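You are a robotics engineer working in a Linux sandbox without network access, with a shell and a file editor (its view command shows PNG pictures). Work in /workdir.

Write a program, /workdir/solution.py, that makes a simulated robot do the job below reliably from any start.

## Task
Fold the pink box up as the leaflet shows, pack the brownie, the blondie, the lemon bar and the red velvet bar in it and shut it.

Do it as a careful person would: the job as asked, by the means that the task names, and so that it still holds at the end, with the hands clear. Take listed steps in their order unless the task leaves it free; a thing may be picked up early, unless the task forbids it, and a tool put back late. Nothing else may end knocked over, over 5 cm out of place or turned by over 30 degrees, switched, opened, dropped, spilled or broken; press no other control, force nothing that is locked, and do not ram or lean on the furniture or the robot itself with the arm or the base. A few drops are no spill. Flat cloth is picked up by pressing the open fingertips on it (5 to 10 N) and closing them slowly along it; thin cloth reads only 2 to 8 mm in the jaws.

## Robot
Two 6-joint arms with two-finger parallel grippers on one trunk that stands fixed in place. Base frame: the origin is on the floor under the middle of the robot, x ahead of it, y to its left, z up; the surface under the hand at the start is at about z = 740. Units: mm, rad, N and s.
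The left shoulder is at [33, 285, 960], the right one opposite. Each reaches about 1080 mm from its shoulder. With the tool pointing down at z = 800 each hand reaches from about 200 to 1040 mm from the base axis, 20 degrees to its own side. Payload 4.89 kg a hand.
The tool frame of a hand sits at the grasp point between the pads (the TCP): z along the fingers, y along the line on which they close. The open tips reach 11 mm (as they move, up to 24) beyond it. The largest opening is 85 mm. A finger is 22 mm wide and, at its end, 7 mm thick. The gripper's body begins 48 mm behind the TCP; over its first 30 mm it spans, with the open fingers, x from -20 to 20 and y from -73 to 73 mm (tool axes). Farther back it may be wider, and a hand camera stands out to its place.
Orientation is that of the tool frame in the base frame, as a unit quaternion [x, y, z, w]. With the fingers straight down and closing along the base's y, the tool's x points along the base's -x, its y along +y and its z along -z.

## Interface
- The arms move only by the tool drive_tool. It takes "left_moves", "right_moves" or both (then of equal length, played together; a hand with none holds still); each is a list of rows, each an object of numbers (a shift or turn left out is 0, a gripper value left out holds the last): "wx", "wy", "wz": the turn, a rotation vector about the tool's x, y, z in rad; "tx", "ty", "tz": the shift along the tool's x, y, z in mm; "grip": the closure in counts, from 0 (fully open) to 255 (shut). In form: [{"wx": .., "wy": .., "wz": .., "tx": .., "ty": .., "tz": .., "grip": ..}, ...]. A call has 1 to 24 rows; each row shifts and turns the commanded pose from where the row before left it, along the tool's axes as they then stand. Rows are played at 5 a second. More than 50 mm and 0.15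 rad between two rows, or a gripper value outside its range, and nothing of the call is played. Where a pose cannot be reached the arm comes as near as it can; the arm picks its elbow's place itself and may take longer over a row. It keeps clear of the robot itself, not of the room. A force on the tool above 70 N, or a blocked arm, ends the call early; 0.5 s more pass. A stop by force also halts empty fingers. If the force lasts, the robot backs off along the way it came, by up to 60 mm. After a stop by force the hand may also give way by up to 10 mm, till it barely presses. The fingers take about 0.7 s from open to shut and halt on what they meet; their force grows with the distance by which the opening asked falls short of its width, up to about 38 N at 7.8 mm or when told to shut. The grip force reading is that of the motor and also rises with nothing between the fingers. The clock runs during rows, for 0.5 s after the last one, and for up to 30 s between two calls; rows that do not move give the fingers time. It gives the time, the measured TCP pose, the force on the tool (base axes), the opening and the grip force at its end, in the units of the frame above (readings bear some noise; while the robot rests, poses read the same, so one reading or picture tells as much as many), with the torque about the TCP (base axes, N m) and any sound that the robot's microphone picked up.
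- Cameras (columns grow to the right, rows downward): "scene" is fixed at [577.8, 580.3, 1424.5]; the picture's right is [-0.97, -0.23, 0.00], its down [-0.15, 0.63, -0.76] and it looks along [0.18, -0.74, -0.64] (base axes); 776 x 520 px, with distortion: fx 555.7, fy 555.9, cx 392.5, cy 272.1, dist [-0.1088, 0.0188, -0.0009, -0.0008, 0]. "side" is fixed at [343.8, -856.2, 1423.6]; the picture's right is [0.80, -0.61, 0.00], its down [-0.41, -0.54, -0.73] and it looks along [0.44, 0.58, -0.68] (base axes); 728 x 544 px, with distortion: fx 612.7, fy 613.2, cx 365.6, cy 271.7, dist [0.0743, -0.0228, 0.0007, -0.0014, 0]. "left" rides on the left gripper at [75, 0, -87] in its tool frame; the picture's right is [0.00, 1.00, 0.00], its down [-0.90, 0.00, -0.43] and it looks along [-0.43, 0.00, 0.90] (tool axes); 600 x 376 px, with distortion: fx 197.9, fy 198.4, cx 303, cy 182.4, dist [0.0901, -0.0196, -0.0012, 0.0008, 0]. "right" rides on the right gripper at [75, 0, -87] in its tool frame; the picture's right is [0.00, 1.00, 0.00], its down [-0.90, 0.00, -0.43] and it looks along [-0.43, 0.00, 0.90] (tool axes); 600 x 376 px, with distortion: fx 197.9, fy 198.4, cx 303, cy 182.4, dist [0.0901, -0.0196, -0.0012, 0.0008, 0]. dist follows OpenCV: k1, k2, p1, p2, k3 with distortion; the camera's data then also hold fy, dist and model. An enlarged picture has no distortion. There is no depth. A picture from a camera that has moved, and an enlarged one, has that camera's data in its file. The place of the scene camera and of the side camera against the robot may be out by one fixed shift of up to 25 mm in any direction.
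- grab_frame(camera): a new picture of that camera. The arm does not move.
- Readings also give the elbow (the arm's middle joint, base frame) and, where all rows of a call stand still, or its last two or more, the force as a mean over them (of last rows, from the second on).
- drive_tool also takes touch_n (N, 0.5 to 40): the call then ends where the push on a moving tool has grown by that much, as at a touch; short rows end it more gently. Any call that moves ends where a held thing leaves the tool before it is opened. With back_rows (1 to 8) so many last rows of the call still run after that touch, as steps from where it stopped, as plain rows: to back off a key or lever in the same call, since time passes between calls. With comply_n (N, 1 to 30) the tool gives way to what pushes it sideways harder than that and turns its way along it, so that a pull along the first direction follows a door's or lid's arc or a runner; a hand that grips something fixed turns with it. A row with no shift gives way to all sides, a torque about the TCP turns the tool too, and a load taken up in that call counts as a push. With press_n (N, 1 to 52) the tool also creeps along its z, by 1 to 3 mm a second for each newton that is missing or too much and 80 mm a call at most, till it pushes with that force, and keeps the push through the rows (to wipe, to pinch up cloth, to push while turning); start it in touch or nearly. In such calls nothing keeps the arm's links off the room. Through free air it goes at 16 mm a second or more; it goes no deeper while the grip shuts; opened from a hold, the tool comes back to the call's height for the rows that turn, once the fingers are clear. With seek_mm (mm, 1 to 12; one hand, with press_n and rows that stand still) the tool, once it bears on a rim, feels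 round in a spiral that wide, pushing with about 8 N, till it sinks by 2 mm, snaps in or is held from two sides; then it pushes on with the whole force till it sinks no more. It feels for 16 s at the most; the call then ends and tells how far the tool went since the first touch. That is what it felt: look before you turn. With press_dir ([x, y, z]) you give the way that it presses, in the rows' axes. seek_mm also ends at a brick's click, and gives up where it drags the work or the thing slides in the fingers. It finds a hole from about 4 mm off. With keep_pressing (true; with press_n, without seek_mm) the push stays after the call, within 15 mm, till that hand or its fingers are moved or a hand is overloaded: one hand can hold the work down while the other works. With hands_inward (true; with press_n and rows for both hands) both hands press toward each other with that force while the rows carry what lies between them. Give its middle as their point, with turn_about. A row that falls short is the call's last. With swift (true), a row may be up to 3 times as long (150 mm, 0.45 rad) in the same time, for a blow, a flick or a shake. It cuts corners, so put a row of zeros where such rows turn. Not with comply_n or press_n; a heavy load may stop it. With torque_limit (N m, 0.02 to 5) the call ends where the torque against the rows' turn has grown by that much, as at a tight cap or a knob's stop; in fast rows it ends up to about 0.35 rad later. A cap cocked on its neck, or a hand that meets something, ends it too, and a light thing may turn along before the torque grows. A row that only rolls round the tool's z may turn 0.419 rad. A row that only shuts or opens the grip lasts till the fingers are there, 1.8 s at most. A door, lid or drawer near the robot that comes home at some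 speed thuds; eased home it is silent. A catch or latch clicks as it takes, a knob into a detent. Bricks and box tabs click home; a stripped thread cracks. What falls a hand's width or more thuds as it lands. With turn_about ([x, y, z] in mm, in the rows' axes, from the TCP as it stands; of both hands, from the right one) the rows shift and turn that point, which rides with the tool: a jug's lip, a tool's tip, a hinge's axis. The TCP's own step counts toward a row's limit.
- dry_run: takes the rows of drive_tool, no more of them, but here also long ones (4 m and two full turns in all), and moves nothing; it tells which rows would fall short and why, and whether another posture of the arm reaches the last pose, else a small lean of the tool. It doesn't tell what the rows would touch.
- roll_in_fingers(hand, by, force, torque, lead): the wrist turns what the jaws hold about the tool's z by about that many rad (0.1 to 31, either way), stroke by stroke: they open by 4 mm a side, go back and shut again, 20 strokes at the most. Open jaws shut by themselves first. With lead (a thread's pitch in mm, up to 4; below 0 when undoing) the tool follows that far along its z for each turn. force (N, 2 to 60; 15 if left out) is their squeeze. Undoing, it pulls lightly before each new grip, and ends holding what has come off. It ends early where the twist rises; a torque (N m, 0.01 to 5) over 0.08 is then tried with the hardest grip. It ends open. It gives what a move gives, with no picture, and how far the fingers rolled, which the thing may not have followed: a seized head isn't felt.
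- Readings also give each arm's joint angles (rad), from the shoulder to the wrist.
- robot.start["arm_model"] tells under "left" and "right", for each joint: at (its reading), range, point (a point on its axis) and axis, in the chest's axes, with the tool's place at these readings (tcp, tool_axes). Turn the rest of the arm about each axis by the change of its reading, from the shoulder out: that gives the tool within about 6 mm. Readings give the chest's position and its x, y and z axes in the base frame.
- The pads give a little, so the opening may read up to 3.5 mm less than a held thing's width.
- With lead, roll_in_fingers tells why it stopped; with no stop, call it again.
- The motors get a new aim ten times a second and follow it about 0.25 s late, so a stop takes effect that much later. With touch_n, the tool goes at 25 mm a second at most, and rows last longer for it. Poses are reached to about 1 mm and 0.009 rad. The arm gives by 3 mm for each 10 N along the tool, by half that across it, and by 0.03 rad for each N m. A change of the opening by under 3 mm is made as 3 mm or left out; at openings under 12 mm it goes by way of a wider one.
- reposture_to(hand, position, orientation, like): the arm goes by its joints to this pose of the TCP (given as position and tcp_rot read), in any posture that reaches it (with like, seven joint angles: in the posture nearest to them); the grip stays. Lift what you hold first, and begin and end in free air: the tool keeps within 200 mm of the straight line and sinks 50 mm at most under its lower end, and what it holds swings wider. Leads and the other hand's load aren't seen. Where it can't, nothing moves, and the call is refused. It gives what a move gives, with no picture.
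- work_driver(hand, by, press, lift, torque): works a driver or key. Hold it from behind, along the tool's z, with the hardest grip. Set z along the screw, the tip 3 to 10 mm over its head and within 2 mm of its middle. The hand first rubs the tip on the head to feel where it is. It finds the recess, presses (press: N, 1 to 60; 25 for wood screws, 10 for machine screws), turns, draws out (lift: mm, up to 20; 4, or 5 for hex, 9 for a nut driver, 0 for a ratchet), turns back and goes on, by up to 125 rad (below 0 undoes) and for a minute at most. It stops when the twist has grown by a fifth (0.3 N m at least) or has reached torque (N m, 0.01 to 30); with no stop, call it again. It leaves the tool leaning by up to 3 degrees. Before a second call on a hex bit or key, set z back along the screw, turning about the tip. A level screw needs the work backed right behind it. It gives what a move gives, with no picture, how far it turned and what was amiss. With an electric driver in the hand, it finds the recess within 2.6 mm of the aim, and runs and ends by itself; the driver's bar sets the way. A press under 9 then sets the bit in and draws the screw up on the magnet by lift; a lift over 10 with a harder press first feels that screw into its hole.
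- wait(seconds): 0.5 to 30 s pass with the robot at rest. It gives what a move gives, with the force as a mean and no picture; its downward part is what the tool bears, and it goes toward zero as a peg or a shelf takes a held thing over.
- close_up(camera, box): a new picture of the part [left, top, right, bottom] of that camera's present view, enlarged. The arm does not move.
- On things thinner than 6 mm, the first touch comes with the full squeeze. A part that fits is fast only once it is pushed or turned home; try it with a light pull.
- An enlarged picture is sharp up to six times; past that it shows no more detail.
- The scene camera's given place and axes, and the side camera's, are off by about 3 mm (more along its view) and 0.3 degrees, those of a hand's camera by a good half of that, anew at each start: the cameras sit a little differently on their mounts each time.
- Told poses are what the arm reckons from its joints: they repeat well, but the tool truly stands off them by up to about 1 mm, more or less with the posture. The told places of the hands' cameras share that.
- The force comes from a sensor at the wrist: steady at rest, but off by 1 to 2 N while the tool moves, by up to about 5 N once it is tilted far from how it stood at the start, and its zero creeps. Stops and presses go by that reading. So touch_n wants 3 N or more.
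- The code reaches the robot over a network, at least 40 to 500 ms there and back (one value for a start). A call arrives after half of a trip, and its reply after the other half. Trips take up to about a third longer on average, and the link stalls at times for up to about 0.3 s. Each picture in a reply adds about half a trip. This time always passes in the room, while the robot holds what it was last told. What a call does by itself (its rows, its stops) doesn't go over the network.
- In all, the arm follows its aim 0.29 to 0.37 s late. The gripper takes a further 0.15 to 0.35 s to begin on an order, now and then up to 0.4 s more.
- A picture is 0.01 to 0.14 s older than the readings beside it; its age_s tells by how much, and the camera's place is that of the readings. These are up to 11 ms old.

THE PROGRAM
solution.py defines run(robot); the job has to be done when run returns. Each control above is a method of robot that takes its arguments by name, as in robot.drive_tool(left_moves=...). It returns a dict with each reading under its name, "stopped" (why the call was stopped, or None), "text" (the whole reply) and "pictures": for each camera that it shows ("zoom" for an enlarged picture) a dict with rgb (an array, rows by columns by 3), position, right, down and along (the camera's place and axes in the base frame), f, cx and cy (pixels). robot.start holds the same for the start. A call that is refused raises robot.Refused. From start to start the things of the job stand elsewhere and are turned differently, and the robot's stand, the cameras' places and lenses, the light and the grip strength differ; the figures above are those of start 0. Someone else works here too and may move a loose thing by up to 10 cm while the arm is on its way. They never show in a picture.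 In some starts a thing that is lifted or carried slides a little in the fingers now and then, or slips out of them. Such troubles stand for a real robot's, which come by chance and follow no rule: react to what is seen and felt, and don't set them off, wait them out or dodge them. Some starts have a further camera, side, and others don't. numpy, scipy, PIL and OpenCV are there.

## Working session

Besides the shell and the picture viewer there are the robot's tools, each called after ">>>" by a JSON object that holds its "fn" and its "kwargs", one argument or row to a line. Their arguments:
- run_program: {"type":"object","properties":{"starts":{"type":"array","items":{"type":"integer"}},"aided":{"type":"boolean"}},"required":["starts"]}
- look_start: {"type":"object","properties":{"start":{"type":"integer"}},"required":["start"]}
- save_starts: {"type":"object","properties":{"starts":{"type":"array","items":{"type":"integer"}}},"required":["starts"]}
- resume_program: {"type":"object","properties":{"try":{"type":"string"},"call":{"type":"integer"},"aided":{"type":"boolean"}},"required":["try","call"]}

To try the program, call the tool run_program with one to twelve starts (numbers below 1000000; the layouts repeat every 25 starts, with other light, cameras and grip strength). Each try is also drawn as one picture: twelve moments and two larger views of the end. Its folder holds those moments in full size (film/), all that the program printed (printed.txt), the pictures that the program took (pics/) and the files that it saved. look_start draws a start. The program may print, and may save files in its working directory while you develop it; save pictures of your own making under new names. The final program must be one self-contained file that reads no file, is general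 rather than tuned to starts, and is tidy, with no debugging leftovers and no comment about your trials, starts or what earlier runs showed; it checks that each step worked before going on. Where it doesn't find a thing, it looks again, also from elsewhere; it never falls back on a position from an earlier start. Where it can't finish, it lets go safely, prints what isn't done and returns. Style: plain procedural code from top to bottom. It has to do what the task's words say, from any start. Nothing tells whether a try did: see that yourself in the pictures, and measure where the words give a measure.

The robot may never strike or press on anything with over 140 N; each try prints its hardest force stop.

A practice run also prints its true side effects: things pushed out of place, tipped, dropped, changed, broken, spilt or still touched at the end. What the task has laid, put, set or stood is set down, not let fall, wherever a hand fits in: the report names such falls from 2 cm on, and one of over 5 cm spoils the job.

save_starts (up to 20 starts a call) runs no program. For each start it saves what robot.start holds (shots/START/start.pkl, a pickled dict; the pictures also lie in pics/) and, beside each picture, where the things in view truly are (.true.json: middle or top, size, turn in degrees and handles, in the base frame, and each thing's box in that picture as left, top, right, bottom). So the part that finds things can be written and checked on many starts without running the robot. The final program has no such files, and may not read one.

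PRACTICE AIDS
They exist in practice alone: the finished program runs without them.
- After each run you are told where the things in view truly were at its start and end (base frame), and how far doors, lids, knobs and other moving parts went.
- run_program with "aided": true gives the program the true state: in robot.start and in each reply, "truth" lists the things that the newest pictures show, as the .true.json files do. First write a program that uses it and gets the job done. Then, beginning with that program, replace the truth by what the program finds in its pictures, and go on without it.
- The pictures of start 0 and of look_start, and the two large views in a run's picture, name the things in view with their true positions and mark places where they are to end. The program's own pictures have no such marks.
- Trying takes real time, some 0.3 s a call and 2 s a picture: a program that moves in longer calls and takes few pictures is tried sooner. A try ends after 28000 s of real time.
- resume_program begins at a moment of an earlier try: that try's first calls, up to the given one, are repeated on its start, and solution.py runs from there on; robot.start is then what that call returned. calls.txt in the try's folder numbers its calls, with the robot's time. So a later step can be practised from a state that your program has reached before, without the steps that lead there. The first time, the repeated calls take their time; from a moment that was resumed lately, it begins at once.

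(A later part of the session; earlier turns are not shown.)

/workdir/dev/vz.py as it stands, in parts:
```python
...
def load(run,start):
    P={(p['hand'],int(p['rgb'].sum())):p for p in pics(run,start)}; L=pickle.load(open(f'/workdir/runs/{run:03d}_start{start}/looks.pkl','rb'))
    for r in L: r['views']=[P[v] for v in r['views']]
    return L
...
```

>>> {"fn": "run_program", "kwargs": {
  "starts": [0,28,7,14,4,6,9,12],
  "aided": true
}}

```text
start 0: the program ran to its end; ended at 783 s after 335 calls; force stops 0; side effects: none; picture: runs/047_start0/film.png
truly, at the start (base frame, mm): pink box middle [839.0, -284.0, 741.0], turned 158.0 degrees; brownie middle [717.0, 206.0, 753.0], turned 89.0 degrees; pink box inside top [838.0, -286.0, 743.0], turned 158.0 degrees; blondie middle [865.0, 101.0, 753.0], turned 54.0 degrees; lemon bar middle [757.0, 56.0, 753.0], turned 82.0 degrees; red velvet bar middle [872.0, 226.0, 753.0], turned -148.0 degrees; pink box right back ear middle [697.0, -347.0, 741.0], turned to 0.0 degrees (shut 90.0, open 0.0); pink box right lid wing middle [665.0, -453.0, 741.0], turned to 0.0 degrees (shut 90.0, open 0.0); pink box right side middle [740.0, -243.0, 741.0], turned to 0.0 degrees (shut 90.0, open 0.0); pink box back wall middle [796.0, -388.0, 741.0], turned to -0.0 degrees (shut 90.0, open 0.0); pink box lid middle [755.0, -487.0, 741.0], turned to 0.0 degrees (shut 90.0, open 0.0); pink box left back ear middle [895.0, -428.0, 741.0], turned to 0.0 degrees (shut 90.0, open 0.0); pink box right front ear middle [782.0, -139.0, 741.0], turned to -0.0 degrees (shut 90.0, open 0.0); pink box lid flap middle [716.0, -582.0, 741.0], turned to 0.0 degrees (shut 90.0, open 0.0); pink box left lid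 wing middle [844.0, -527.0, 741.0], turned to 0.0 degrees (shut 90.0, open 0.0); pink box left side middle [938.0, -325.0, 741.0], turned to 0.0 degrees (shut 90.0, open 0.0)
truly, at the end (base frame, mm): pink box middle [731.0, -73.0, 741.0], turned -179.0 degrees; brownie middle [775.0, -53.0, 756.0], turned 90.0 degrees; pink box inside top [731.0, -75.0, 743.0], turned -179.0 degrees; blondie middle [748.0, -117.0, 756.0], turned 1.0 degrees; lemon bar middle [687.0, -91.0, 756.0], turned 91.0 degrees; red velvet bar middle [713.0, -32.0, 756.0], turned -179.0 degrees; pink box wall top middle [730.0, 10.0, 793.0], turned to 83.4 degrees (shut 90.0, open 0.0); pink box left front ear middle [782.0, 11.0, 767.0], turned to 89.6 degrees (shut 90.0, open 0.0); pink box front wall middle [730.0, 14.0, 767.0], turned to 89.5 degrees (shut 90.0, open 0.0); pink box inner wall middle [730.0, 6.0, 768.0], turned to 95.7 degrees (shut 90.0, open 0.0); pink box lid flap middle [730.0, 2.0, 768.0], turned to 86.2 degrees (shut 90.0, open 0.0); pink box right front ear middle [678.0, 10.0, 767.0], turned to 89.6 degrees (shut 90.0, open 0.0); pink box lid middle [731.0, -80.0, 791.0], turned to 93.6 degrees (shut 90.0, open 0.0); pink box left lid wing middle [805.0, -77.0, 771.0], turned to 96.5 degrees (shut 90.0, open 0.0); pink box left side middle [812.0, -72.0, 767.0], turned to 89.7 degrees (shut 90.0, open 0.0); pink box left back ear middle [784.0, -156.0, 767.0], turned to 89.8 degrees (shut 90.0, open 0.0)
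truly, parts that move: pink box right back ear turns from 90 (shut) to 0 (open) degrees: 0 at the start, -76.2 to 165.1 on the way, 93.2 at the end; pink box right lid wing turns from 90 (shut) to 0 (open) degrees: 0 at the start, 0 to 172 on the way, 96.5 at the end; pink box right side turns from 90 (shut) to 0 (open) degrees: 0 at the start, -0.6 to 160.4 on the way, 89.7 at the end; pink box back wall turns from 90 (shut) to 0 (open) degrees: -0 at the start, -1.1 to 90.6 on the way, 87.7 at the end; pink box lid turns from 90 (shut) to 0 (open) degrees: 0 at the start, -1.3 to 93.6 on the way, 93.6 at the end; pink box left back ear turns from 90 (shut) to 0 (open) degrees: 0 at the start, -74.7 to 165.3 on the way, 89.8 at the end; pink box right front ear turns from 90 (shut) to 0 (open) degrees: -0 at the start, -76.3 to 161.3 on the way, 89.6 at the end; pink box lid flap turns from 90 (shut) to 0 (open) degrees: 0 at the start, 0 to 114.6 on the way, 86.2 at the end
=0@0 =1@6 <24> aside lemon bar [754.5  54.    0. ] -> [789.5 145.2 179.8]
=2@51 =3@67 =4@86 =5@99 =6@112 =7@122   [150] roll_inner_wall:953 heard: click, click
=8@160 =9@193 =10@213 =11@236 =12@259 =13@274 =14@289 =15@302 =16@317 The box is folded, packed and shut.
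end 335 781.4

start 28: the program ran to its end; ended at 704 s after 361 calls; force stops 0; side effects: none; picture: runs/047_start28/film.png
truly, at the start (base frame, mm): pink box middle [758.0, -264.0, 741.0], turned 146.0 degrees; brownie middle [831.0, 154.0, 753.0], turned 76.0 degrees; pink box inside top [757.0, -265.0, 743.0], turned 146.0 degrees; blondie middle [832.0, 33.0, 753.0], turned -9.0 degrees; lemon bar middle [664.0, 27.0, 753.0], turned -37.0 degrees; red velvet bar middle [897.0, 231.0, 753.0], turned 75.0 degrees; pink box back wall middle [696.0, -357.0, 741.0], turned to -0.0 degrees (shut 90.0, open 0.0); pink box right back ear middle [607.0, -298.0, 741.0], turned to 0.0 degrees (shut 90.0, open 0.0); pink box left back ear middle [785.0, -416.0, 741.0], turned to 0.0 degrees (shut 90.0, open 0.0); pink box right side middle [669.0, -205.0, 741.0], turned to 0.0 degrees (shut 90.0, open 0.0); pink box left side middle [847.0, -323.0, 741.0], turned to -0.0 degrees (shut 90.0, open 0.0); pink box lid middle [637.0, -447.0, 741.0], turned to 0.0 degrees (shut 90.0, open 0.0); pink box front wall middle [820.0, -170.0, 741.0], turned to -0.0 degrees (shut 90.0, open 0.0); pink box right lid wing middle [554.0, -396.0, 741.0], turned to 0.0 degrees (shut 90.0, open 0.0); pink box left lid wing middle [716.0, -503.0, 741.0], turned to 0.0 degrees (shut 90.0, open 0.0); pink box wall top middle [836.0, -146.0, 741.0], turned to -0.0 degrees (shut 90.0, open 0.0)
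truly, at the end (base frame, mm): pink box middle [677.0, -73.0, 741.0], turned -180.0 degrees; brownie middle [722.0, -59.0, 756.0], turned 89.0 degrees; pink box inside top [677.0, -75.0, 743.0], turned -180.0 degrees; blondie middle [694.0, -122.0, 756.0], turned -90.0 degrees; lemon bar middle [635.0, -94.0, 756.0], turned 0.0 degrees; red velvet bar middle [660.0, -36.0, 756.0], turned 0.0 degrees; pink box wall top middle [677.0, 10.0, 793.0], turned to 83.5 degrees (shut 90.0, open 0.0); pink box left front ear middle [729.0, 10.0, 767.0], turned to 89.6 degrees (shut 90.0, open 0.0); pink box front wall middle [677.0, 13.0, 767.0], turned to 89.5 degrees (shut 90.0, open 0.0); pink box inner wall middle [677.0, 6.0, 768.0], turned to 95.6 degrees (shut 90.0, open 0.0); pink box lid flap middle [677.0, 2.0, 769.0], turned to 86.7 degrees (shut 90.0, open 0.0); pink box right front ear middle [624.0, 10.0, 767.0], turned to 89.6 degrees (shut 90.0, open 0.0); pink box lid middle [677.0, -80.0, 791.0], turned to 93.1 degrees (shut 90.0, open 0.0); pink box left lid wing middle [752.0, -77.0, 771.0], turned to 95.7 degrees (shut 90.0, open 0.0); pink box left side middle [759.0, -73.0, 767.0], turned to 89.4 degrees (shut 90.0, open 0.0); pink box right lid wing middle [602.0, -78.0, 771.0], turned to 95.8 degrees (shut 90.0, open 0.0)
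truly, parts that move: pink box back wall turns from 90 (shut) to 0 (open) degrees: -0 at the start, -1 to 90.6 on the way, 87.8 at the end; pink box right back ear turns from 90 (shut) to 0 (open) degrees: 0 at the start, -77 to 163.8 on the way, 89.4 at the end; pink box left back ear turns from 90 (shut) to 0 (open) degrees: 0 at the start, -74.2 to 166.9 on the way, 89.4 at the end; pink box right side turns from 90 (shut) to 0 (open) degrees: 0 at the start, -1.8 to 160.6 on the way, 89.5 at the end; pink box left side turns from 90 (shut) to 0 (open) degrees: -0 at the start, -0 to 159.8 on the way, 89.4 at the end; pink box lid turns from 90 (shut) to 0 (open) degrees: 0 at the start, -1.2 to 93.1 on the way, 93.1 at the end; pink box front wall turns from 90 (shut) to 0 (open) degrees: -0 at the start, -0.1 to 92.2 on the way, 89.5 at the end; pink box right lid wing turns from 90 (shut) to 0 (open) degrees: 0 at the start, 0 to 172 on the way, 95.8 at the end
=0@0 =1@6 <25> aside blondie [828.5  32.    0. ] -> [762.8  97.5 171.8]
<35> lemon bar z0 true [664.0, 27.0, 753.0]  e[-0.2  3.2  0. ]
<43> aside lemon bar [662.5  24.    0. ] -> [639.  116.8 148.1]
=2@70 =3@87 =4@106 =5@119 =6@132 =7@142   [175] roll_inner_wall:953 heard: click, click
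=8@185 =9@218 =10@238 =11@261 =12@284 =13@300 =14@313 =15@326 =16@343 <361> e[-0.4 -0.5  0.2] lid:111 back wall:87 | eFB=89 eNB=89 back=88 lid=93 flap=87
The box is folded, packed and shut.
end 361 703.9

start 7: the program ran to its end; ended at 698 s after 338 calls; force stops 0; side effects: none; picture: runs/047_start7/film.png
truly, at the start (base frame, mm): pink box middle [785.0, -143.0, 741.0], turned -177.0 degrees; brownie middle [940.0, 156.0, 753.0], turned -99.0 degrees; pink box inside top [785.0, -145.0, 743.0], turned -177.0 degrees; blondie middle [863.0, 128.0, 753.0], turned -178.0 degrees; lemon bar middle [767.0, 227.0, 753.0], turned 163.0 degrees; red velvet bar middle [828.0, 319.0, 753.0], turned 141.0 degrees; teal stop peg middle [750.0, 445.0, 761.0], turned 180.0 degrees; peg block middle [750.0, 445.0, 747.0], turned -90.0 degrees; letter t tile middle [715.0, 515.0, 752.0], turned -102.0 degrees; pink box right side middle [678.0, -149.0, 741.0], turned to 0.0 degrees (shut 90.0, open 0.0); pink box right back ear middle [685.0, -261.0, 741.0], turned to 0.0 degrees (shut 90.0, open 0.0); letter a tile middle [785.0, 515.0, 752.0], turned -70.0 degrees; pink box right front ear middle [672.0, -37.0, 741.0], turned to -0.0 degrees (shut 90.0, open 0.0); pink box right lid wing middle [702.0, -371.0, 741.0], turned to 0.0 degrees (shut 90.0, open 0.0); letter y tile middle [855.0, 515.0, 752.0], turned -74.0 degrees; pink box back wall middle [792.0, -255.0, 741.0], turned to -0.0 degrees (shut 90.0, open 0.0)
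truly, at the end (base frame, mm): pink box middle [682.0, -79.0, 741.0], turned 180.0 degrees; brownie middle [726.0, -63.0, 756.0], turned -91.0 degrees; pink box inside top [682.0, -80.0, 743.0], turned 180.0 degrees; blondie middle [698.0, -128.0, 756.0], turned 180.0 degrees; lemon bar middle [639.0, -99.0, 756.0], turned 180.0 degrees; red velvet bar middle [664.0, -40.0, 756.0], turned 90.0 degrees; pink box wall top middle [682.0, 5.0, 793.0], turned to 84.0 degrees (shut 90.0, open 0.0); pink box left front ear middle [734.0, 5.0, 767.0], turned to 89.6 degrees (shut 90.0, open 0.0); pink box front wall middle [682.0, 8.0, 767.0], turned to 89.5 degrees (shut 90.0, open 0.0); pink box inner wall middle [682.0, 1.0, 768.0], turned to 95.1 degrees (shut 90.0, open 0.0); pink box lid flap middle [682.0, -3.0, 766.0], turned to 85.7 degrees (shut 90.0, open 0.0); pink box right front ear middle [629.0, 5.0, 767.0], turned to 89.6 degrees (shut 90.0, open 0.0); pink box lid middle [682.0, -86.0, 790.0], turned to 94.1 degrees (shut 90.0, open 0.0); pink box left lid wing middle [757.0, -83.0, 770.0], turned to 95.9 degrees (shut 90.0, open 0.0); pink box left side middle [763.0, -79.0, 767.0], turned to 89.6 degrees (shut 90.0, open 0.0); pink box left back ear middle [735.0, -161.0, 767.0], turned to 91.0 degrees (shut 90.0, open 0.0)
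truly, parts that move: pink box right side turns from 90 (shut) to 0 (open) degrees: 0 at the start, -1.7 to 160.8 on the way, 89.9 at the end; pink box right back ear turns from 90 (shut) to 0 (open) degrees: 0 at the start, -77.5 to 165.3 on the way, 91.3 at the end; pink box right front ear turns from 90 (shut) to 0 (open) degrees: -0 at the start, -77.6 to 161.5 on the way, 89.6 at the end; pink box right lid wing turns from 90 (shut) to 0 (open) degrees: 0 at the start, 0 to 172 on the way, 96.1 at the end; pink box back wall turns from 90 (shut) to 0 (open) degrees: -0 at the start, -0.8 to 90.6 on the way, 88 at the end; pink box inner wall turns from 90 (shut) to 0 (open) degrees: -0 at the start, -0.3 to 109.9 on the way, 95.1 at the end; pink box lid turns from 90 (shut) to 0 (open) degrees: 0 at the start, -1.3 to 94.1 on the way, 94.1 at the end; pink box wall top turns from 90 (shut) to 0 (open) degrees: -0 at the start, -0 to 100.3 on the way, 84 at the end
=0@0 <6> spot brownie [931.5 138.    0. ] true [940. 156.   0.]
=1@6 =2@33 =3@50 =4@69 =5@82 =6@95 =7@105   [134] roll_inner_wall:953 heard: click, click
=8@144 =9@177 =10@197 =11@220 =12@243 <264> aside brownie [938.8 157.2 -10. ] -> [877.5 220.8 173.9]
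=13@277 =14@290 <293> lemon bar z0 true [767.0, 227.0, 753.0]  e[0.5 3.2 0. ]
=15@305 =16@320 <338> e[-0.2  0.9 -0.2] lid:107 back wall:86 | eFB=91 back=88 lid=94 flap=86
The box is folded, packed and shut.
end 338 697.4

start 14: the program ran to its end; ended at 837 s after 401 calls; force stops 0; side effects: none; picture: runs/047_start14/film.png
truly, at the start (base frame, mm): pink box middle [747.0, -214.0, 741.0], turned 158.0 degrees; brownie middle [797.0, 48.0, 753.0], turned 94.0 degrees; pink box inside top [746.0, -216.0, 743.0], turned 158.0 degrees; blondie middle [650.0, 52.0, 753.0], turned -74.0 degrees; lemon bar middle [744.0, 184.0, 753.0], turned 17.0 degrees; red velvet bar middle [993.0, 20.0, 753.0], turned 150.0 degrees; teal stop peg middle [750.0, 345.0, 761.0], turned 180.0 degrees; peg block middle [750.0, 345.0, 747.0], turned -90.0 degrees; letter t tile middle [715.0, 415.0, 752.0], turned -102.0 degrees; pink box right back ear middle [606.0, -278.0, 741.0], turned to 0.0 degrees (shut 90.0, open 0.0); pink box back wall middle [705.0, -318.0, 741.0], turned to -0.0 degrees (shut 90.0, open 0.0); letter a tile middle [785.0, 415.0, 752.0], turned -70.0 degrees; pink box right lid wing middle [574.0, -385.0, 741.0], turned to 0.0 degrees (shut 90.0, open 0.0); pink box lid middle [665.0, -418.0, 741.0], turned to 0.0 degrees (shut 90.0, open 0.0); pink box right side middle [647.0, -174.0, 741.0], turned to -0.0 degrees (shut 90.0, open 0.0); letter y tile middle [855.0, 415.0, 752.0], turned -74.0 degrees
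truly, at the end (base frame, mm): pink box middle [681.0, -74.0, 741.0], turned -179.0 degrees; brownie middle [725.0, -55.0, 756.0], turned -179.0 degrees; pink box inside top [681.0, -76.0, 743.0], turned -179.0 degrees; blondie middle [699.0, -120.0, 756.0], turned -179.0 degrees; lemon bar middle [640.0, -94.0, 756.0], turned 91.0 degrees; red velvet bar middle [663.0, -35.0, 756.0], turned 91.0 degrees; pink box wall top middle [679.0, 9.0, 793.0], turned to 83.4 degrees (shut 90.0, open 0.0); pink box left front ear middle [731.0, 10.0, 767.0], turned to 89.6 degrees (shut 90.0, open 0.0); pink box front wall middle [679.0, 12.0, 767.0], turned to 89.5 degrees (shut 90.0, open 0.0); pink box inner wall middle [679.0, 5.0, 768.0], turned to 95.7 degrees (shut 90.0, open 0.0); pink box lid flap middle [679.0, 1.0, 767.0], turned to 86.3 degrees (shut 90.0, open 0.0); pink box right front ear middle [627.0, 8.0, 767.0], turned to 89.6 degrees (shut 90.0, open 0.0); pink box lid middle [681.0, -81.0, 790.0], turned to 93.6 degrees (shut 90.0, open 0.0); pink box left lid wing middle [756.0, -77.0, 770.0], turned to 96.3 degrees (shut 90.0, open 0.0); pink box left side middle [762.0, -73.0, 767.0], turned to 89.6 degrees (shut 90.0, open 0.0); pink box left back ear middle [735.0, -155.0, 767.0], turned to 93.6 degrees (shut 90.0, open 0.0)
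truly, parts that move: pink box right back ear turns from 90 (shut) to 0 (open) degrees: 0 at the start, -77.4 to 165.2 on the way, 93.3 at the end; pink box back wall turns from 90 (shut) to 0 (open) degrees: -0 at the start, -0.8 to 90.6 on the way, 88.1 at the end; pink box right lid wing turns from 90 (shut) to 0 (open) degrees: 0 at the start, 0 to 172 on the way, 96.4 at the end; pink box lid turns from 90 (shut) to 0 (open) degrees: 0 at the start, -1.3 to 93.6 on the way, 93.6 at the end; pink box right side turns from 90 (shut) to 0 (open) degrees: -0 at the start, -1 to 160.8 on the way, 89.7 at the end; pink box left side turns from 90 (shut) to 0 (open) degrees: 0 at the start, 0 to 159.8 on the way, 89.6 at the end; pink box left back ear turns from 90 (shut) to 0 (open) degrees: 0 at the start, -74.3 to 166.2 on the way, 93.6 at the end; pink box front wall turns from 90 (shut) to 0 (open) degrees: -0 at the start, -0.2 to 92.4 on the way, 89.5 at the end
=0@0 <6> spot lemon bar [741.5 160.    0. ] true [744. 184.   0.]
<6> spot red velvet bar [983.5   6.    0. ] true [993.  20.   0.]
=1@6 <12> blondie z0 true [650.0, 52.0, 753.0]  e[-3.5  1.2  0. ]
<14> blondie z0 true [650.0, 52.0, 753.0]  e[-4.   0.5  1. ]
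<16> blondie z0 true [650.0, 52.0, 753.0]  e[-3.8  0.5  0. ]
<24> blondie z0 true [666.0, 139.0, 753.0]  e[-3.5 -0.2 -0.7]
<24> aside blondie [647.5  44.    0. ] -> [662.5 138.8 114.3]
<30> brownie z0 true [797.0, 48.0, 753.0]  e[-3.8  0.5  1. ]
<32> brownie z0 true [797.0, 48.0, 753.0]  e[-3.2 -0.5  2. ]
<40> brownie z0 true [830.0, 128.0, 753.0]  e[-3.5 -0.5 -0.9]
<40> aside brownie [793.5  40.    0. ] -> [826.5 127.5 100.1]
=2@67 =3@84 =4@103 =5@116 =6@129 =7@139   [172] roll_inner_wall:953 heard: click, click
=8@182 =9@215 =10@235 =11@258 =12@281 =13@294 =14@308 =15@323 <345> aside red velvet bar [992.5  20.2 -30. ] -> None
<371> aside red velvet bar [991.8  19.8 -30. ] -> [877.5  83.8 150.9]
=16@383 <401> e[-1.8 -0.8  0.4] lid:111 back wall:87 | back=88 lid=94 flap=86
The box is folded, packed and shut.
end 401 836.2

start 4: the program ran to its end; ended at 810 s after 371 calls; force stops 0; side effects: none; picture: runs/047_start4/film.png
truly, at the start (base frame, mm): pink box middle [773.0, -297.0, 741.0], turned 159.0 degrees; brownie middle [798.0, 129.0, 753.0], turned 41.0 degrees; pink box inside top [773.0, -299.0, 743.0], turned 159.0 degrees; blondie middle [687.0, -16.0, 753.0], turned -7.0 degrees; lemon bar middle [781.0, -33.0, 753.0], turned 97.0 degrees; red velvet bar middle [870.0, 11.0, 753.0], turned -48.0 degrees; pink box right back ear middle [634.0, -364.0, 741.0], turned to 0.0 degrees (shut 90.0, open 0.0); pink box right side middle [673.0, -259.0, 741.0], turned to -0.0 degrees (shut 90.0, open 0.0); pink box right lid wing middle [604.0, -471.0, 741.0], turned to 0.0 degrees (shut 90.0, open 0.0); pink box back wall middle [733.0, -402.0, 741.0], turned to -0.0 degrees (shut 90.0, open 0.0); pink box right front ear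 middle [714.0, -154.0, 741.0], turned to -0.0 degrees (shut 90.0, open 0.0); teal stop peg middle [750.0, 295.0, 761.0], turned 180.0 degrees; pink box lid middle [695.0, -502.0, 741.0], turned to 0.0 degrees (shut 90.0, open 0.0); peg block middle [750.0, 295.0, 747.0], turned -90.0 degrees; letter t tile middle [715.0, 365.0, 752.0], turned -102.0 degrees; pink box front wall middle [813.0, -193.0, 741.0], turned to -0.0 degrees (shut 90.0, open 0.0)
truly, at the end (base frame, mm): pink box middle [680.0, -71.0, 741.0], turned -179.0 degrees; brownie middle [725.0, -50.0, 756.0], turned 91.0 degrees; pink box inside top [680.0, -73.0, 743.0], turned -179.0 degrees; blondie middle [699.0, -116.0, 756.0], turned 1.0 degrees; lemon bar middle [638.0, -87.0, 756.0], turned -179.0 degrees; red velvet bar middle [662.0, -27.0, 756.0], turned -89.0 degrees; pink box wall top middle [679.0, 13.0, 793.0], turned to 82.6 degrees (shut 90.0, open 0.0); pink box left front ear middle [731.0, 13.0, 767.0], turned to 89.6 degrees (shut 90.0, open 0.0); pink box front wall middle [679.0, 16.0, 767.0], turned to 89.5 degrees (shut 90.0, open 0.0); pink box lid flap middle [679.0, 4.0, 770.0], turned to 86.8 degrees (shut 90.0, open 0.0); pink box inner wall middle [679.0, 9.0, 768.0], turned to 96.5 degrees (shut 90.0, open 0.0); pink box right front ear middle [627.0, 12.0, 767.0], turned to 89.6 degrees (shut 90.0, open 0.0); pink box lid middle [680.0, -78.0, 792.0], turned to 92.9 degrees (shut 90.0, open 0.0); pink box left lid wing middle [755.0, -74.0, 772.0], turned to 96.3 degrees (shut 90.0, open 0.0); pink box left side middle [761.0, -70.0, 767.0], turned to 90.0 degrees (shut 90.0, open 0.0); pink box left back ear middle [734.0, -154.0, 767.0], turned to 89.6 degrees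 (shut 90.0, open 0.0)
truly, parts that move: pink box right back ear turns from 90 (shut) to 0 (open) degrees: 0 at the start, -77.9 to 165.5 on the way, 93.3 at the end; pink box right side turns from 90 (shut) to 0 (open) degrees: -0 at the start, -1.2 to 160.9 on the way, 90.3 at the end; pink box right lid wing turns from 90 (shut) to 0 (open) degrees: 0 at the start, 0 to 172 on the way, 96.4 at the end; pink box back wall turns from 90 (shut) to 0 (open) degrees: -0 at the start, -0.8 to 90.6 on the way, 87.6 at the end; pink box right front ear turns from 90 (shut) to 0 (open) degrees: -0 at the start, -77.9 to 160.6 on the way, 89.6 at the end; pink box lid turns from 90 (shut) to 0 (open) degrees: 0 at the start, -1.3 to 92.9 on the way, 92.9 at the end; pink box front wall turns from 90 (shut) to 0 (open) degrees: -0 at the start, -0.4 to 93.5 on the way, 89.5 at the end; pink box wall top turns from 90 (shut) to 0 (open) degrees: -0 at the start, -0 to 98.5 on the way, 82.6 at the end
=0@0 =1@6 <12> red velvet bar z0 true [870.0, 11.0, 753.0]  e[0.3 3.3 0. ]
<24> aside red velvet bar [863.5   6.    0. ] -> [891.5 119.8 136.8]
<30> blondie z0 true [687.0, -16.0, 753.0]  e[0.5 3.5 1. ]
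<43> aside blondie [683.5 -16.    0. ] -> [686.8  92.  182.2]
<59> aside lemon bar [777.5 -32.    0. ] -> [719.5 176.  108.6]
=2@86 =3@102 =4@121 =5@134 =6@147 =7@157   [190] roll_inner_wall:953 heard: click, click
=8@200 =9@233 =10@253 =11@276 <299> e[ 0.   2.8 -0.3] back wall:23 flap:57 | flap=60
=12@299 =13@314 =14@327 =15@340 =16@353 <371> e[-0.8  0.  -0.1] lid:111 back wall:87 | eFB=90 back=88 lid=93 flap=87
The box is folded, packed and shut.
end 371 809.0

start 6: the program ran to its end; ended at 861 s after 375 calls; force stops 0; side effects: none; picture: runs/047_start6/film.png
truly, at the start (base frame, mm): pink box middle [737.0, -62.0, 741.0], turned 175.0 degrees; brownie middle [864.0, 246.0, 753.0], turned -81.0 degrees; pink box inside top [737.0, -64.0, 743.0], turned 175.0 degrees; blondie middle [919.0, 82.0, 753.0], turned -46.0 degrees; lemon bar middle [739.0, 204.0, 753.0], turned -145.0 degrees; red velvet bar middle [673.0, 279.0, 753.0], turned -77.0 degrees; teal stop peg middle [750.0, 445.0, 761.0], turned 180.0 degrees; peg block middle [750.0, 445.0, 747.0], turned -90.0 degrees; letter t tile middle [715.0, 515.0, 752.0], turned -102.0 degrees; letter a tile middle [785.0, 515.0, 752.0], turned -70.0 degrees; pink box right back ear middle [621.0, -165.0, 741.0], turned to 0.0 degrees (shut 90.0, open 0.0); letter y tile middle [855.0, 515.0, 752.0], turned -74.0 degrees; pink box right side middle [630.0, -54.0, 741.0], turned to -0.0 degrees (shut 90.0, open 0.0); pink box right lid wing middle [622.0, -276.0, 741.0], turned to 0.0 degrees (shut 90.0, open 0.0); letter n tile middle [835.0, 585.0, 752.0], turned -108.0 degrees; pink box inner wall middle [751.0, 107.0, 741.0], turned to -0.0 degrees (shut 90.0, open 0.0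)
truly, at the end (base frame, mm): pink box middle [680.0, -90.0, 741.0], turned -180.0 degrees; brownie middle [726.0, -74.0, 756.0], turned 0.0 degrees; pink box inside top [680.0, -92.0, 743.0], turned -180.0 degrees; blondie middle [698.0, -137.0, 756.0], turned -90.0 degrees; lemon bar middle [640.0, -110.0, 756.0], turned -90.0 degrees; red velvet bar middle [664.0, -51.0, 756.0], turned -90.0 degrees; pink box wall top middle [679.0, -7.0, 793.0], turned to 83.6 degrees (shut 90.0, open 0.0); pink box left front ear middle [731.0, -7.0, 767.0], turned to 89.6 degrees (shut 90.0, open 0.0); pink box front wall middle [679.0, -3.0, 767.0], turned to 89.5 degrees (shut 90.0, open 0.0); pink box inner wall middle [679.0, -11.0, 768.0], turned to 95.5 degrees (shut 90.0, open 0.0); pink box lid flap middle [679.0, -15.0, 768.0], turned to 86.2 degrees (shut 90.0, open 0.0); pink box right front ear middle [627.0, -7.0, 767.0], turned to 89.6 degrees (shut 90.0, open 0.0); pink box lid middle [680.0, -97.0, 791.0], turned to 93.5 degrees (shut 90.0, open 0.0); pink box left lid wing middle [754.0, -94.0, 771.0], turned to 96.5 degrees (shut 90.0, open 0.0); pink box left side middle [761.0, -90.0, 767.0], turned to 90.0 degrees (shut 90.0, open 0.0); pink box left back ear middle [733.0, -173.0, 767.0], turned to 90.1 degrees (shut 90.0, open 0.0)
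truly, parts that move: pink box right back ear turns from 90 (shut) to 0 (open) degrees: 0 at the start, -77.8 to 164.5 on the way, 94 at the end; pink box right side turns from 90 (shut) to 0 (open) degrees: -0 at the start, -1.1 to 160.9 on the way, 90.5 at the end; pink box right lid wing turns from 90 (shut) to 0 (open) degrees: 0 at the start, 0 to 172 on the way, 96.4 at the end; pink box inner wall turns from 90 (shut) to 0 (open) degrees: -0 at the start, -0 to 109.7 on the way, 95.5 at the end; pink box lid turns from 90 (shut) to 0 (open) degrees: 0 at the start, -1.3 to 93.5 on the way, 93.5 at the end; pink box wall top turns from 90 (shut) to 0 (open) degrees: -0 at the start, -0 to 98.4 on the way, 83.6 at the end; pink box back wall turns from 90 (shut) to 0 (open) degrees: -0 at the start, -1.1 to 90.6 on the way, 87.7 at the end; pink box front wall turns from 90 (shut) to 0 (open) degrees: -0 at the start, -0.1 to 92.8 on the way, 89.5 at the end
=0@0 <6> e[ 0.3 -2.9  0.4]  | 
=1@6 =2@33 =3@50 =4@69 =5@82 =6@95 =7@105   [138] roll_inner_wall:953 heard: click, click
=8@148 =9@181 =10@201 =11@224 =12@247 =13@273 <297> aside blondie [917.8  82.8 -46. ] -> [857.5 140.  135.1]
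=14@326 =15@341 =16@357 The box is folded, packed and shut.
end 375 859.7

start 9: the program ran to its end; ended at 750 s after 354 calls; force stops 0; side effects: none; picture: runs/047_start9/film.png
truly, at the start (base frame, mm): pink box middle [836.0, -280.0, 741.0], turned 164.0 degrees; brownie middle [906.0, 171.0, 753.0], turned 72.0 degrees; pink box inside top [836.0, -282.0, 743.0], turned 164.0 degrees; blondie middle [892.0, -40.0, 753.0], turned 114.0 degrees; lemon bar middle [712.0, 236.0, 753.0], turned 71.0 degrees; red velvet bar middle [652.0, -3.0, 753.0], turned 78.0 degrees; pink box right side middle [734.0, -250.0, 741.0], turned to -0.0 degrees (shut 90.0, open 0.0); teal stop peg middle [750.0, 345.0, 761.0], turned 180.0 degrees; pink box right back ear middle [702.0, -357.0, 741.0], turned to 0.0 degrees (shut 90.0, open 0.0); peg block middle [750.0, 345.0, 747.0], turned -90.0 degrees; pink box right front ear middle [766.0, -142.0, 741.0], turned to -0.0 degrees (shut 90.0, open 0.0); letter t tile middle [715.0, 415.0, 752.0], turned -102.0 degrees; pink box back wall middle [805.0, -388.0, 741.0], turned to -0.0 degrees (shut 90.0, open 0.0); pink box right lid wing middle [681.0, -466.0, 741.0], turned to 0.0 degrees (shut 90.0, open 0.0); pink box front wall middle [868.0, -172.0, 741.0], turned to -0.0 degrees (shut 90.0, open 0.0); letter a tile middle [785.0, 415.0, 752.0], turned -70.0 degrees
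truly, at the end (base frame, mm): pink box middle [683.0, -76.0, 741.0], turned -179.0 degrees; brownie middle [728.0, -58.0, 756.0], turned 89.0 degrees; pink box inside top [683.0, -77.0, 743.0], turned -179.0 degrees; blondie middle [701.0, -122.0, 756.0], turned 91.0 degrees; lemon bar middle [642.0, -95.0, 756.0], turned 91.0 degrees; red velvet bar middle [666.0, -36.0, 756.0], turned 1.0 degrees; pink box wall top middle [682.0, 8.0, 793.0], turned to 85.7 degrees (shut 90.0, open 0.0); pink box left front ear middle [734.0, 8.0, 767.0], turned to 89.6 degrees (shut 90.0, open 0.0); pink box front wall middle [682.0, 11.0, 767.0], turned to 89.5 degrees (shut 90.0, open 0.0); pink box inner wall middle [682.0, 4.0, 768.0], turned to 93.5 degrees (shut 90.0, open 0.0); pink box lid flap middle [682.0, -1.0, 769.0], turned to 86.4 degrees (shut 90.0, open 0.0); pink box right front ear middle [630.0, 7.0, 767.0], turned to 89.6 degrees (shut 90.0, open 0.0); pink box lid middle [683.0, -83.0, 791.0], turned to 93.3 degrees (shut 90.0, open 0.0); pink box left lid wing middle [758.0, -79.0, 771.0], turned to 96.0 degrees (shut 90.0, open 0.0); pink box left side middle [764.0, -75.0, 767.0], turned to 89.4 degrees (shut 90.0, open 0.0); pink box left back ear middle [737.0, -159.0, 767.0], turned to 89.4 degrees (shut 90.0, open 0.0)
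truly, parts that move: pink box right side turns from 90 (shut) to 0 (open) degrees: -0 at the start, -1.8 to 160.7 on the way, 90.1 at the end; pink box right back ear turns from 90 (shut) to 0 (open) degrees: 0 at the start, -77.1 to 165.2 on the way, 93.1 at the end; pink box right front ear turns from 90 (shut) to 0 (open) degrees: -0 at the start, -77.2 to 161.9 on the way, 89.6 at the end; pink box back wall turns from 90 (shut) to 0 (open) degrees: -0 at the start, -1 to 90.6 on the way, 87.6 at the end; pink box right lid wing turns from 90 (shut) to 0 (open) degrees: 0 at the start, 0 to 172 on the way, 96.1 at the end; pink box front wall turns from 90 (shut) to 0 (open) degrees: -0 at the start, -0.3 to 92.8 on the way, 89.5 at the end; pink box wall top turns from 90 (shut) to 0 (open) degrees: -0 at the start, -0 to 98.4 on the way, 85.7 at the end; pink box inner wall turns from 90 (shut) to 0 (open) degrees: -0 at the start, -0 to 101.9 on the way, 93.5 at the end
=0@0 =1@6 <24> aside red velvet bar [651.5  -6.    0. ] -> [651.5  93.2 172.4]
<43> aside blondie [891.5 -42.    0. ] -> [881.8  88.8 119.9]
=2@70 =3@87 =4@106 =5@119 =6@132 =7@142   [170] roll_inner_wall:953 heard: click, click
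=8@180 =9@213 =10@234 =11@257 =12@280 =13@295 =14@308 =15@323 =16@336 The box is folded, packed and shut.
end 354 749.1

start 12: the program ran to its end; ended at 713 s after 360 calls; force stops 0; side effects: none; picture: runs/047_start12/film.png
truly, at the start (base frame, mm): pink box middle [759.0, -274.0, 741.0], turned 157.0 degrees; brownie middle [775.0, 131.0, 753.0], turned 9.0 degrees; pink box inside top [759.0, -276.0, 743.0], turned 157.0 degrees; blondie middle [853.0, 85.0, 753.0], turned 153.0 degrees; lemon bar middle [969.0, 61.0, 753.0], turned -89.0 degrees; red velvet bar middle [767.0, -7.0, 753.0], turned 107.0 degrees; teal stop peg middle [750.0, 345.0, 761.0], turned 180.0 degrees; peg block middle [750.0, 345.0, 747.0], turned -90.0 degrees; letter t tile middle [715.0, 415.0, 752.0], turned -102.0 degrees; letter a tile middle [785.0, 415.0, 752.0], turned -70.0 degrees; pink box right back ear middle [618.0, -336.0, 741.0], turned to 0.0 degrees (shut 90.0, open 0.0); pink box right lid wing middle [584.0, -442.0, 741.0], turned to 0.0 degrees (shut 90.0, open 0.0); letter y tile middle [855.0, 415.0, 752.0], turned -74.0 degrees; pink box back wall middle [716.0, -378.0, 741.0], turned to -0.0 degrees (shut 90.0, open 0.0); pink box lid middle [675.0, -476.0, 741.0], turned to 0.0 degrees (shut 90.0, open 0.0); pink box right side middle [660.0, -233.0, 741.0], turned to 0.0 degrees (shut 90.0, open 0.0)
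truly, at the end (base frame, mm): pink box middle [681.0, -75.0, 741.0], turned -180.0 degrees; brownie middle [727.0, -58.0, 756.0], turned 88.0 degrees; pink box inside top [681.0, -77.0, 743.0], turned -180.0 degrees; blondie middle [699.0, -120.0, 756.0], turned 90.0 degrees; lemon bar middle [640.0, -94.0, 756.0], turned 0.0 degrees; red velvet bar middle [666.0, -34.0, 756.0], turned 90.0 degrees; pink box wall top middle [680.0, 8.0, 793.0], turned to 82.2 degrees (shut 90.0, open 0.0); pink box left front ear middle [733.0, 8.0, 767.0], turned to 89.6 degrees (shut 90.0, open 0.0); pink box front wall middle [680.0, 12.0, 767.0], turned to 89.5 degrees (shut 90.0, open 0.0); pink box inner wall middle [680.0, 4.0, 768.0], turned to 96.9 degrees (shut 90.0, open 0.0); pink box lid flap middle [681.0, 0.0, 767.0], turned to 85.8 degrees (shut 90.0, open 0.0); pink box right front ear middle [628.0, 8.0, 767.0], turned to 89.6 degrees (shut 90.0, open 0.0); pink box lid middle [681.0, -82.0, 790.0], turned to 94.0 degrees (shut 90.0, open 0.0); pink box left lid wing middle [756.0, -79.0, 770.0], turned to 95.7 degrees (shut 90.0, open 0.0); pink box left side middle [762.0, -75.0, 767.0], turned to 89.5 degrees (shut 90.0, open 0.0); pink box left back ear middle [734.0, -159.0, 767.0], turned to 89.8 degrees (shut 90.0, open 0.0)
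truly, parts that move: pink box right back ear turns from 90 (shut) to 0 (open) degrees: 0 at the start, -77.5 to 164.3 on the way, 92.6 at the end; pink box right lid wing turns from 90 (shut) to 0 (open) degrees: 0 at the start, 0 to 172 on the way, 95.8 at the end; pink box back wall turns from 90 (shut) to 0 (open) degrees: -0 at the start, -0.8 to 90.6 on the way, 87.7 at the end; pink box lid turns from 90 (shut) to 0 (open) degrees: 0 at the start, -1.3 to 94 on the way, 94 at the end; pink box right side turns from 90 (shut) to 0 (open) degrees: 0 at the start, -1.4 to 160.8 on the way, 89.7 at the end; pink box front wall turns from 90 (shut) to 0 (open) degrees: -0 at the start, -0.3 to 93.3 on the way, 89.5 at the end; pink box right front ear turns from 90 (shut) to 0 (open) degrees: -0 at the start, -77.6 to 160.8 on the way, 89.6 at the end; pink box wall top turns from 90 (shut) to 0 (open) degrees: -0 at the start, -0 to 98.2 on the way, 82.2 at the end
=0@0 =1@6 <24> aside red velvet bar [764.5 -12.    0. ] -> [686.5  90.  110.7]
=2@51 =3@68 =4@87 =5@100 =6@113 =7@123   [156] roll_inner_wall:953 heard: click, click
=8@166 =9@199 =10@219 =11@242 =12@265 =13@280 =14@296 <316> aside lemon bar [966.   60.5   2. ] -> [884.5  99.5 183.3]
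=15@329 =16@342 The box is folded, packed and shut.
end 360 712.1
```

```bash
cd /workdir; cp -r src src_047; python3 b.py -f; cp solution.py final_047.py; sed -n '/== 12/,/== 13/p' runs/047_start6/trace.txt | cut -c1-170; echo; sed -n '/== 15/,/== 16/p' runs/047_start14/trace.txt | cut -c1-170
```

```text
== 12 pack the brownie
248 t617 park_right:790 r[ -1.  359.4 230.2] F[0 1 0] w0.0/19.9 
249 t620 grip_wall:757 l[ -0.4 -82.7  80.2] F[-1  0  0] w30.8/0.0 
250 t622 grip_wall:758 l[ -0.4 -82.6  24.8] F[0 0 0] w30.8/0.1 
251 t624 set_jaws:190<grip_wall:759 l[ -0.3 -82.6  24.8] F[0 0 0] w9.6/24.7 
252 t626 bring_to:781 l[  0.5 -58.2  25. ] F[0 0 0] w9.6/25.0 
253 t629 set_jaws:190<release_wall:765 l[  0.2 -83.5  25. ] F[0 0 0] w30.4/0.2 
254 t630 let_go:212<release_wall:766 l[ -0.1 -83.5  79.7] F[0 0 0] w30.4/0.0 
255 t633 look:526 l[-39.8 -69.9 149.4] F[0 0 0] w0.0/19.9 r[-40.  199.3 210.1] F[-1  1  0] w0.0/20.3 
<257> e[ 1.1 -0.6  0.2]  | 
258 t637 park_right:790 r[ -0.9 360.5 229.2] F[0 1 0] w0.0/20.5 
259 t642 hover_over_cake:595 l[-181.7 -335.3   74.4] F[0 0 0] w84.5/0.1 
<260> brownie z0 true [864.0, 246.0, 753.0]  e[-0.5  1.2 -1. ]
261 t644 carry_cake:631 l[-184.2 -339.3   42.4] F[0 0 0] w61.6/0.0 
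<262> brownie z0 true [864.0, 246.0, 753.0]  e[-0.3  0.9  1. ]
263 t646 carry_cake:634 l[-184.3 -339.1   10.2] F[0 0 0] w61.6/0.2 
264 t649 set_jaws:190<carry_cake:635 l[-184.5 -339.2   10.7] F[0 0 1] w43.2/0.6 
265 t650 carry_cake:643 l[-184.2 -339.5   52.2] F[-1  0 -1] w42.8/1.0 
266 t654 carry_cake:643 l[-42.8 -16.5  80.7] F[-1  0 -1] w42.8/0.4 
269 t660 carry_cake:647 l[-43.1 -16.8  13.9] F[0 0 1] w43.2/1.1 stopped in row 5 (left hand): the held thing left the tool; the commanded pose is now the measured one
270 t661 move:178<carry_cake:647 l[-43.1 -16.9  13.3] F[-1  0  2] w43.2/1.0 
271 t663 set_jaws:190<carry_cake:648 l[-43.1 -16.9  13.2] F[-1  0  0] w51.1/0.0 
272 t665 carry_cake:650 l[-43.  -16.7  85. ] F[0 0 0] w51.1/0.0 
<273> brownie z3 true [725.0, -76.0, 756.0]  e[ 0.8  0.5 -0.8]
== 13 pack the blondie

== 15 pack the red velvet bar
324 t703 park_right:790 r[ -0.6 359.8 230. ] F[ 1 -1  0] w0.0/16.9 
325 t707 hover_over_cake:595 l[-308.8  -75.4   72.7] F[-2  1  1] w84.9/0.0 
<326> red velvet bar z0 true [993.0, 20.0, 753.0]  e[-1.5 -0.5  1. ]
327 t710 hover_over_cake:595 l[-316.4  -87.9   75.8] F[-1  1  0] w84.9/0.0 
<328> red velvet bar z0 true [993.0, 20.0, 753.0]  e[-0.5  0.2  0. ]
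329 t713 survey:516 l[ -44.3 -206.1  229.8] F[-1  0  0] w84.9/0.1 
331 t716 survey:516 l[-173.1 -203.8  230.3] F[-1  1  0] w84.9/0.1 
333 t719 hover_over_cake:595 l[-312.8  -91.7   74.7] F[-1  1  0] w84.9/0.1 
<334> red velvet bar z0 true [993.0, 20.0, 753.0]  e[-1.2 -0.5  2. ]
335 t722 hover_over_cake:595 l[-316.9  -87.6   75. ] F[-1  1  0] w84.9/0.0 
<336> red velvet bar z0 true [993.0, 20.0, 753.0]  e[-1.2  0.  -1. ]
337 t724 carry_cake:631 l[-316.6  -87.4   41.8] F[-1  1  0] w62.0/0.0 
<338> red velvet bar z0 true [993.0, 20.0, 753.0]  e[-0.8  0.8  0. ]
339 t726 carry_cake:634 l[-316.5  -87.4   11.2] F[-2  1  0] w62.0/0.0 
340 t729 set_jaws:190<carry_cake:635 l[-316.6  -87.4   11.5] F[-1  1  1] w43.7/1.1 
341 t731 carry_cake:643 l[-316.5  -87.2   53.4] F[-2  1 -1] w42.5/0.0 
346 t739 survey:516 l[ -43.8 -205.   229.8] F[0 0 0] w85.2/0.1 
348 t742 survey:516 l[-172.9 -202.6  230.1] F[-1  1  0] w85.2/0.0 
350 t745 hover_over_cake:595 l[-313.5  -89.3   74.9] F[-2  1  0] w85.2/0.1 
<351> red velvet bar z0 true [993.0, 19.0, 753.0]  e[-1.8 -0.2  1. ]
352 t748 hover_over_cake:595 l[-315.8  -86.9   75.3] F[-2  1  0] w85.2/0.1 
<353> red velvet bar z0 true [993.0, 19.0, 753.0]  e[-1.2  0.8  1. ]
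354 t752 survey:516 l[ -43.  -205.5  229.6] F[-1  1  0] w85.2/0.1 
356 t754 survey:516 l[-173.5 -203.6  229.8] F[-1  0  0] w85.2/0.1 
358 t757 hover_over_cake:595 l[-312.8  -89.2   74.9] F[-2  1  0] w85.2/0.1 
<359> red velvet bar z0 true [993.0, 19.0, 753.0]  e[-1.7 -0.2  2. ]
360 t760 hover_over_cake:595 l[-316.2  -86.6   75.3] F[-2  1  0] w85.2/0.1 
<361> red velvet bar z0 true [993.0, 19.0, 753.0]  e[-1.4  0.6  1. ]
362 t763 carry_cake:631 l[-316.6  -88.    41.8] F[-1  1  0] w62.0/0.0 
<363> red velvet bar z0 true [993.0, 19.0, 753.0]  e[-1.6  0.9  0. ]
364 t765 carry_cake:634 l[-316.6  -88.    11.5] F[-1  1  0] w62.3/0.0 
365 t767 set_jaws:190<carry_cake:635 l[-316.6  -88.    11.6] F[-1  1  0] w42.8/1.3 
366 t768 carry_cake:643 l[-316.6  -87.9   53. ] F[-2  1 -1] w42.8/0.6 
367 t771 carry_cake:643 l[-203.2 -153.9   52.9] F[-1  1 -1] w42.8/1.4 
368 t772 carry_cake:647 l[-204.5 -153.4   11.4] F[-1  1  1] w42.8/1.0 
369 t774 set_jaws:190<carry_cake:648 l[-203.5 -153.9   11.5] F[-1  1  1] w51.5/0.1 
370 t776 carry_cake:650 l[-203.6 -153.9   84.9] F[-1  1 -1] w51.5/0.0 
<371> red velvet bar z0 true [879.0, 83.0, 753.0]  e[-1.5  0.8 -0.1]
372 t780 hover_over_cake:595 l[-200.2 -156.4   75.4] F[0 0 0] w84.9/0.1 
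<373> red velvet bar z0 true [879.0, 83.0, 753.0]  e[-1.5  0.5 -0.1]
374 t782 carry_cake:631 l[-199.9 -155.9   41.9] F[0 0 1] w61.7/0.0 
<375> red velvet bar z0 true [879.0, 83.0, 753.0]  e[-0.5  0.2 -0.1]
376 t784 carry_cake:634 l[-200.1 -155.8   10.4] F[0 0 0] w61.7/0.0 
377 t786 set_jaws:190<carry_cake:635 l[-200.1 -155.8   10.8] F[-1  0  1] w43.1/0.8 
378 t788 carry_cake:643 l[-200.5 -155.8   52. ] F[ 0  0 -1] w43.1/1.2 
379 t791 carry_cake:643 l[ 18.  -43.2  80.7] F[-1  0  0] w43.1/0.5 
380 t793 carry_cake:647 l[ 16.9 -40.4  13.6] F[0 0 0] w43.1/1.2 
381 t795 set_jaws:190<carry_cake:648 l[ 16.9 -40.4  13.6] F[0 0 0] w51.1/0.1 
382 t796 carry_cake:650 l[ 16.6 -40.3  85.3] F[0 0 0] w51.1/0.1 
<383> red velvet bar z3 true [663.0, -38.0, 756.0]  e[-0.5  0.4  0.2]
== 16 shut the lid
```

```bash
cd /workdir && cat > dev/w1.py <<'E'
"""box drift per step and cake jumps from looks.pkl"""
import sys, glob, pickle, numpy as np
np.set_printoptions(precision=0, suppress=True, linewidth=200)
for d in sorted(glob.glob(f'/workdir/runs/{int(sys.argv[1]):03d}_start*')):
    L = pickle.load(open(d + '/looks.pkl', 'rb')); out = []; last = None
    for r in L:
        if r['kind'] == 'box' and 'truth' in r:
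            b = r['truth']['pink box']; p = np.array([*b['centre'][:2], b['yaw'] % 360])
            if last is not None: out.append(f"{r['n']}:{(p - last).round().astype(int).tolist()}".replace(' ', '') if np.abs(p - last).max() > 3 else '.')
            last = p
    print(d.split('/')[-1], ' '.join(out))
E
python3 dev/w1.py 47; python3 - <<'E'
import json,glob,collections
for n in range(15):
    names=set()
    for f in glob.glob(f'/workdir/shots/{n}/pics/*.true.json'):
        names|={t['name'] for t in json.load(open(f))['things']}
    print(n, sorted(x for x in names if not x.startswith('pink box') and x not in('brownie','blondie','lemon bar','red velvet bar') and 'letter' not in x))
E
```

```text
047_start0 . . 40:[-146,85,22] . . . . . . . . 170:[27,109,0] . 213:[0,5,1] 236:[0,5,0] 259:[1,5,0] 335:[0,4,0]
047_start12 . . 40:[-116,75,23] . . . . . . . 166:[4,-1,1] 176:[26,110,-1] . 219:[0,6,0] 242:[0,6,0] . 360:[0,4,0]
047_start14 . . 56:[-103,14,22] . . . . . . . . 192:[26,110,0] . 235:[-1,8,0] 258:[1,5,0] . 401:[0,4,0]
047_start28 . . 59:[-116,65,34] . . . . . . . . 195:[27,109,-1] . 238:[-1,8,0] 261:[1,6,0] 284:[0,5,0] .
047_start4 . . 75:[-130,97,21] . . . . . . . . 210:[25,109,-1] . 253:[0,8,0] 276:[0,6,0] 299:[1,4,0] 371:[0,5,0]
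047_start6 . . 22:[-93,-136,5] . . . . . . . . 158:[26,107,-1] . 201:[0,9,0] 224:[0,8,0] 247:[0,9,0] 257:[0,-26,0] .
047_start7 . . 22:[-140,-57,-3] . . . . . . . . 154:[25,110,-1] . 197:[0,5,0] . 243:[1,5,0] .
047_start9 . . 59:[-190,80,16] . . . . . . . 180:[4,0,0] 190:[26,107,-1] . 234:[-1,7,1] 257:[1,6,0] . .
0 []
1 ['peg block', 'teal stop peg']
2 ['peg block', 'teal stop peg']
3 ['peg block', 'teal stop peg']
4 ['peg block', 'teal stop peg']
5 ['peg block', 'teal stop peg']
6 ['peg block', 'teal stop peg']
7 ['peg block', 'teal stop peg']
8 ['teal stop peg']
9 ['peg block', 'teal stop peg']
10 ['peg block', 'teal stop peg']
11 ['peg block', 'teal stop peg']
12 ['peg block', 'teal stop peg']
13 ['peg block', 'teal stop peg']
14 ['peg block', 'teal stop peg']
```

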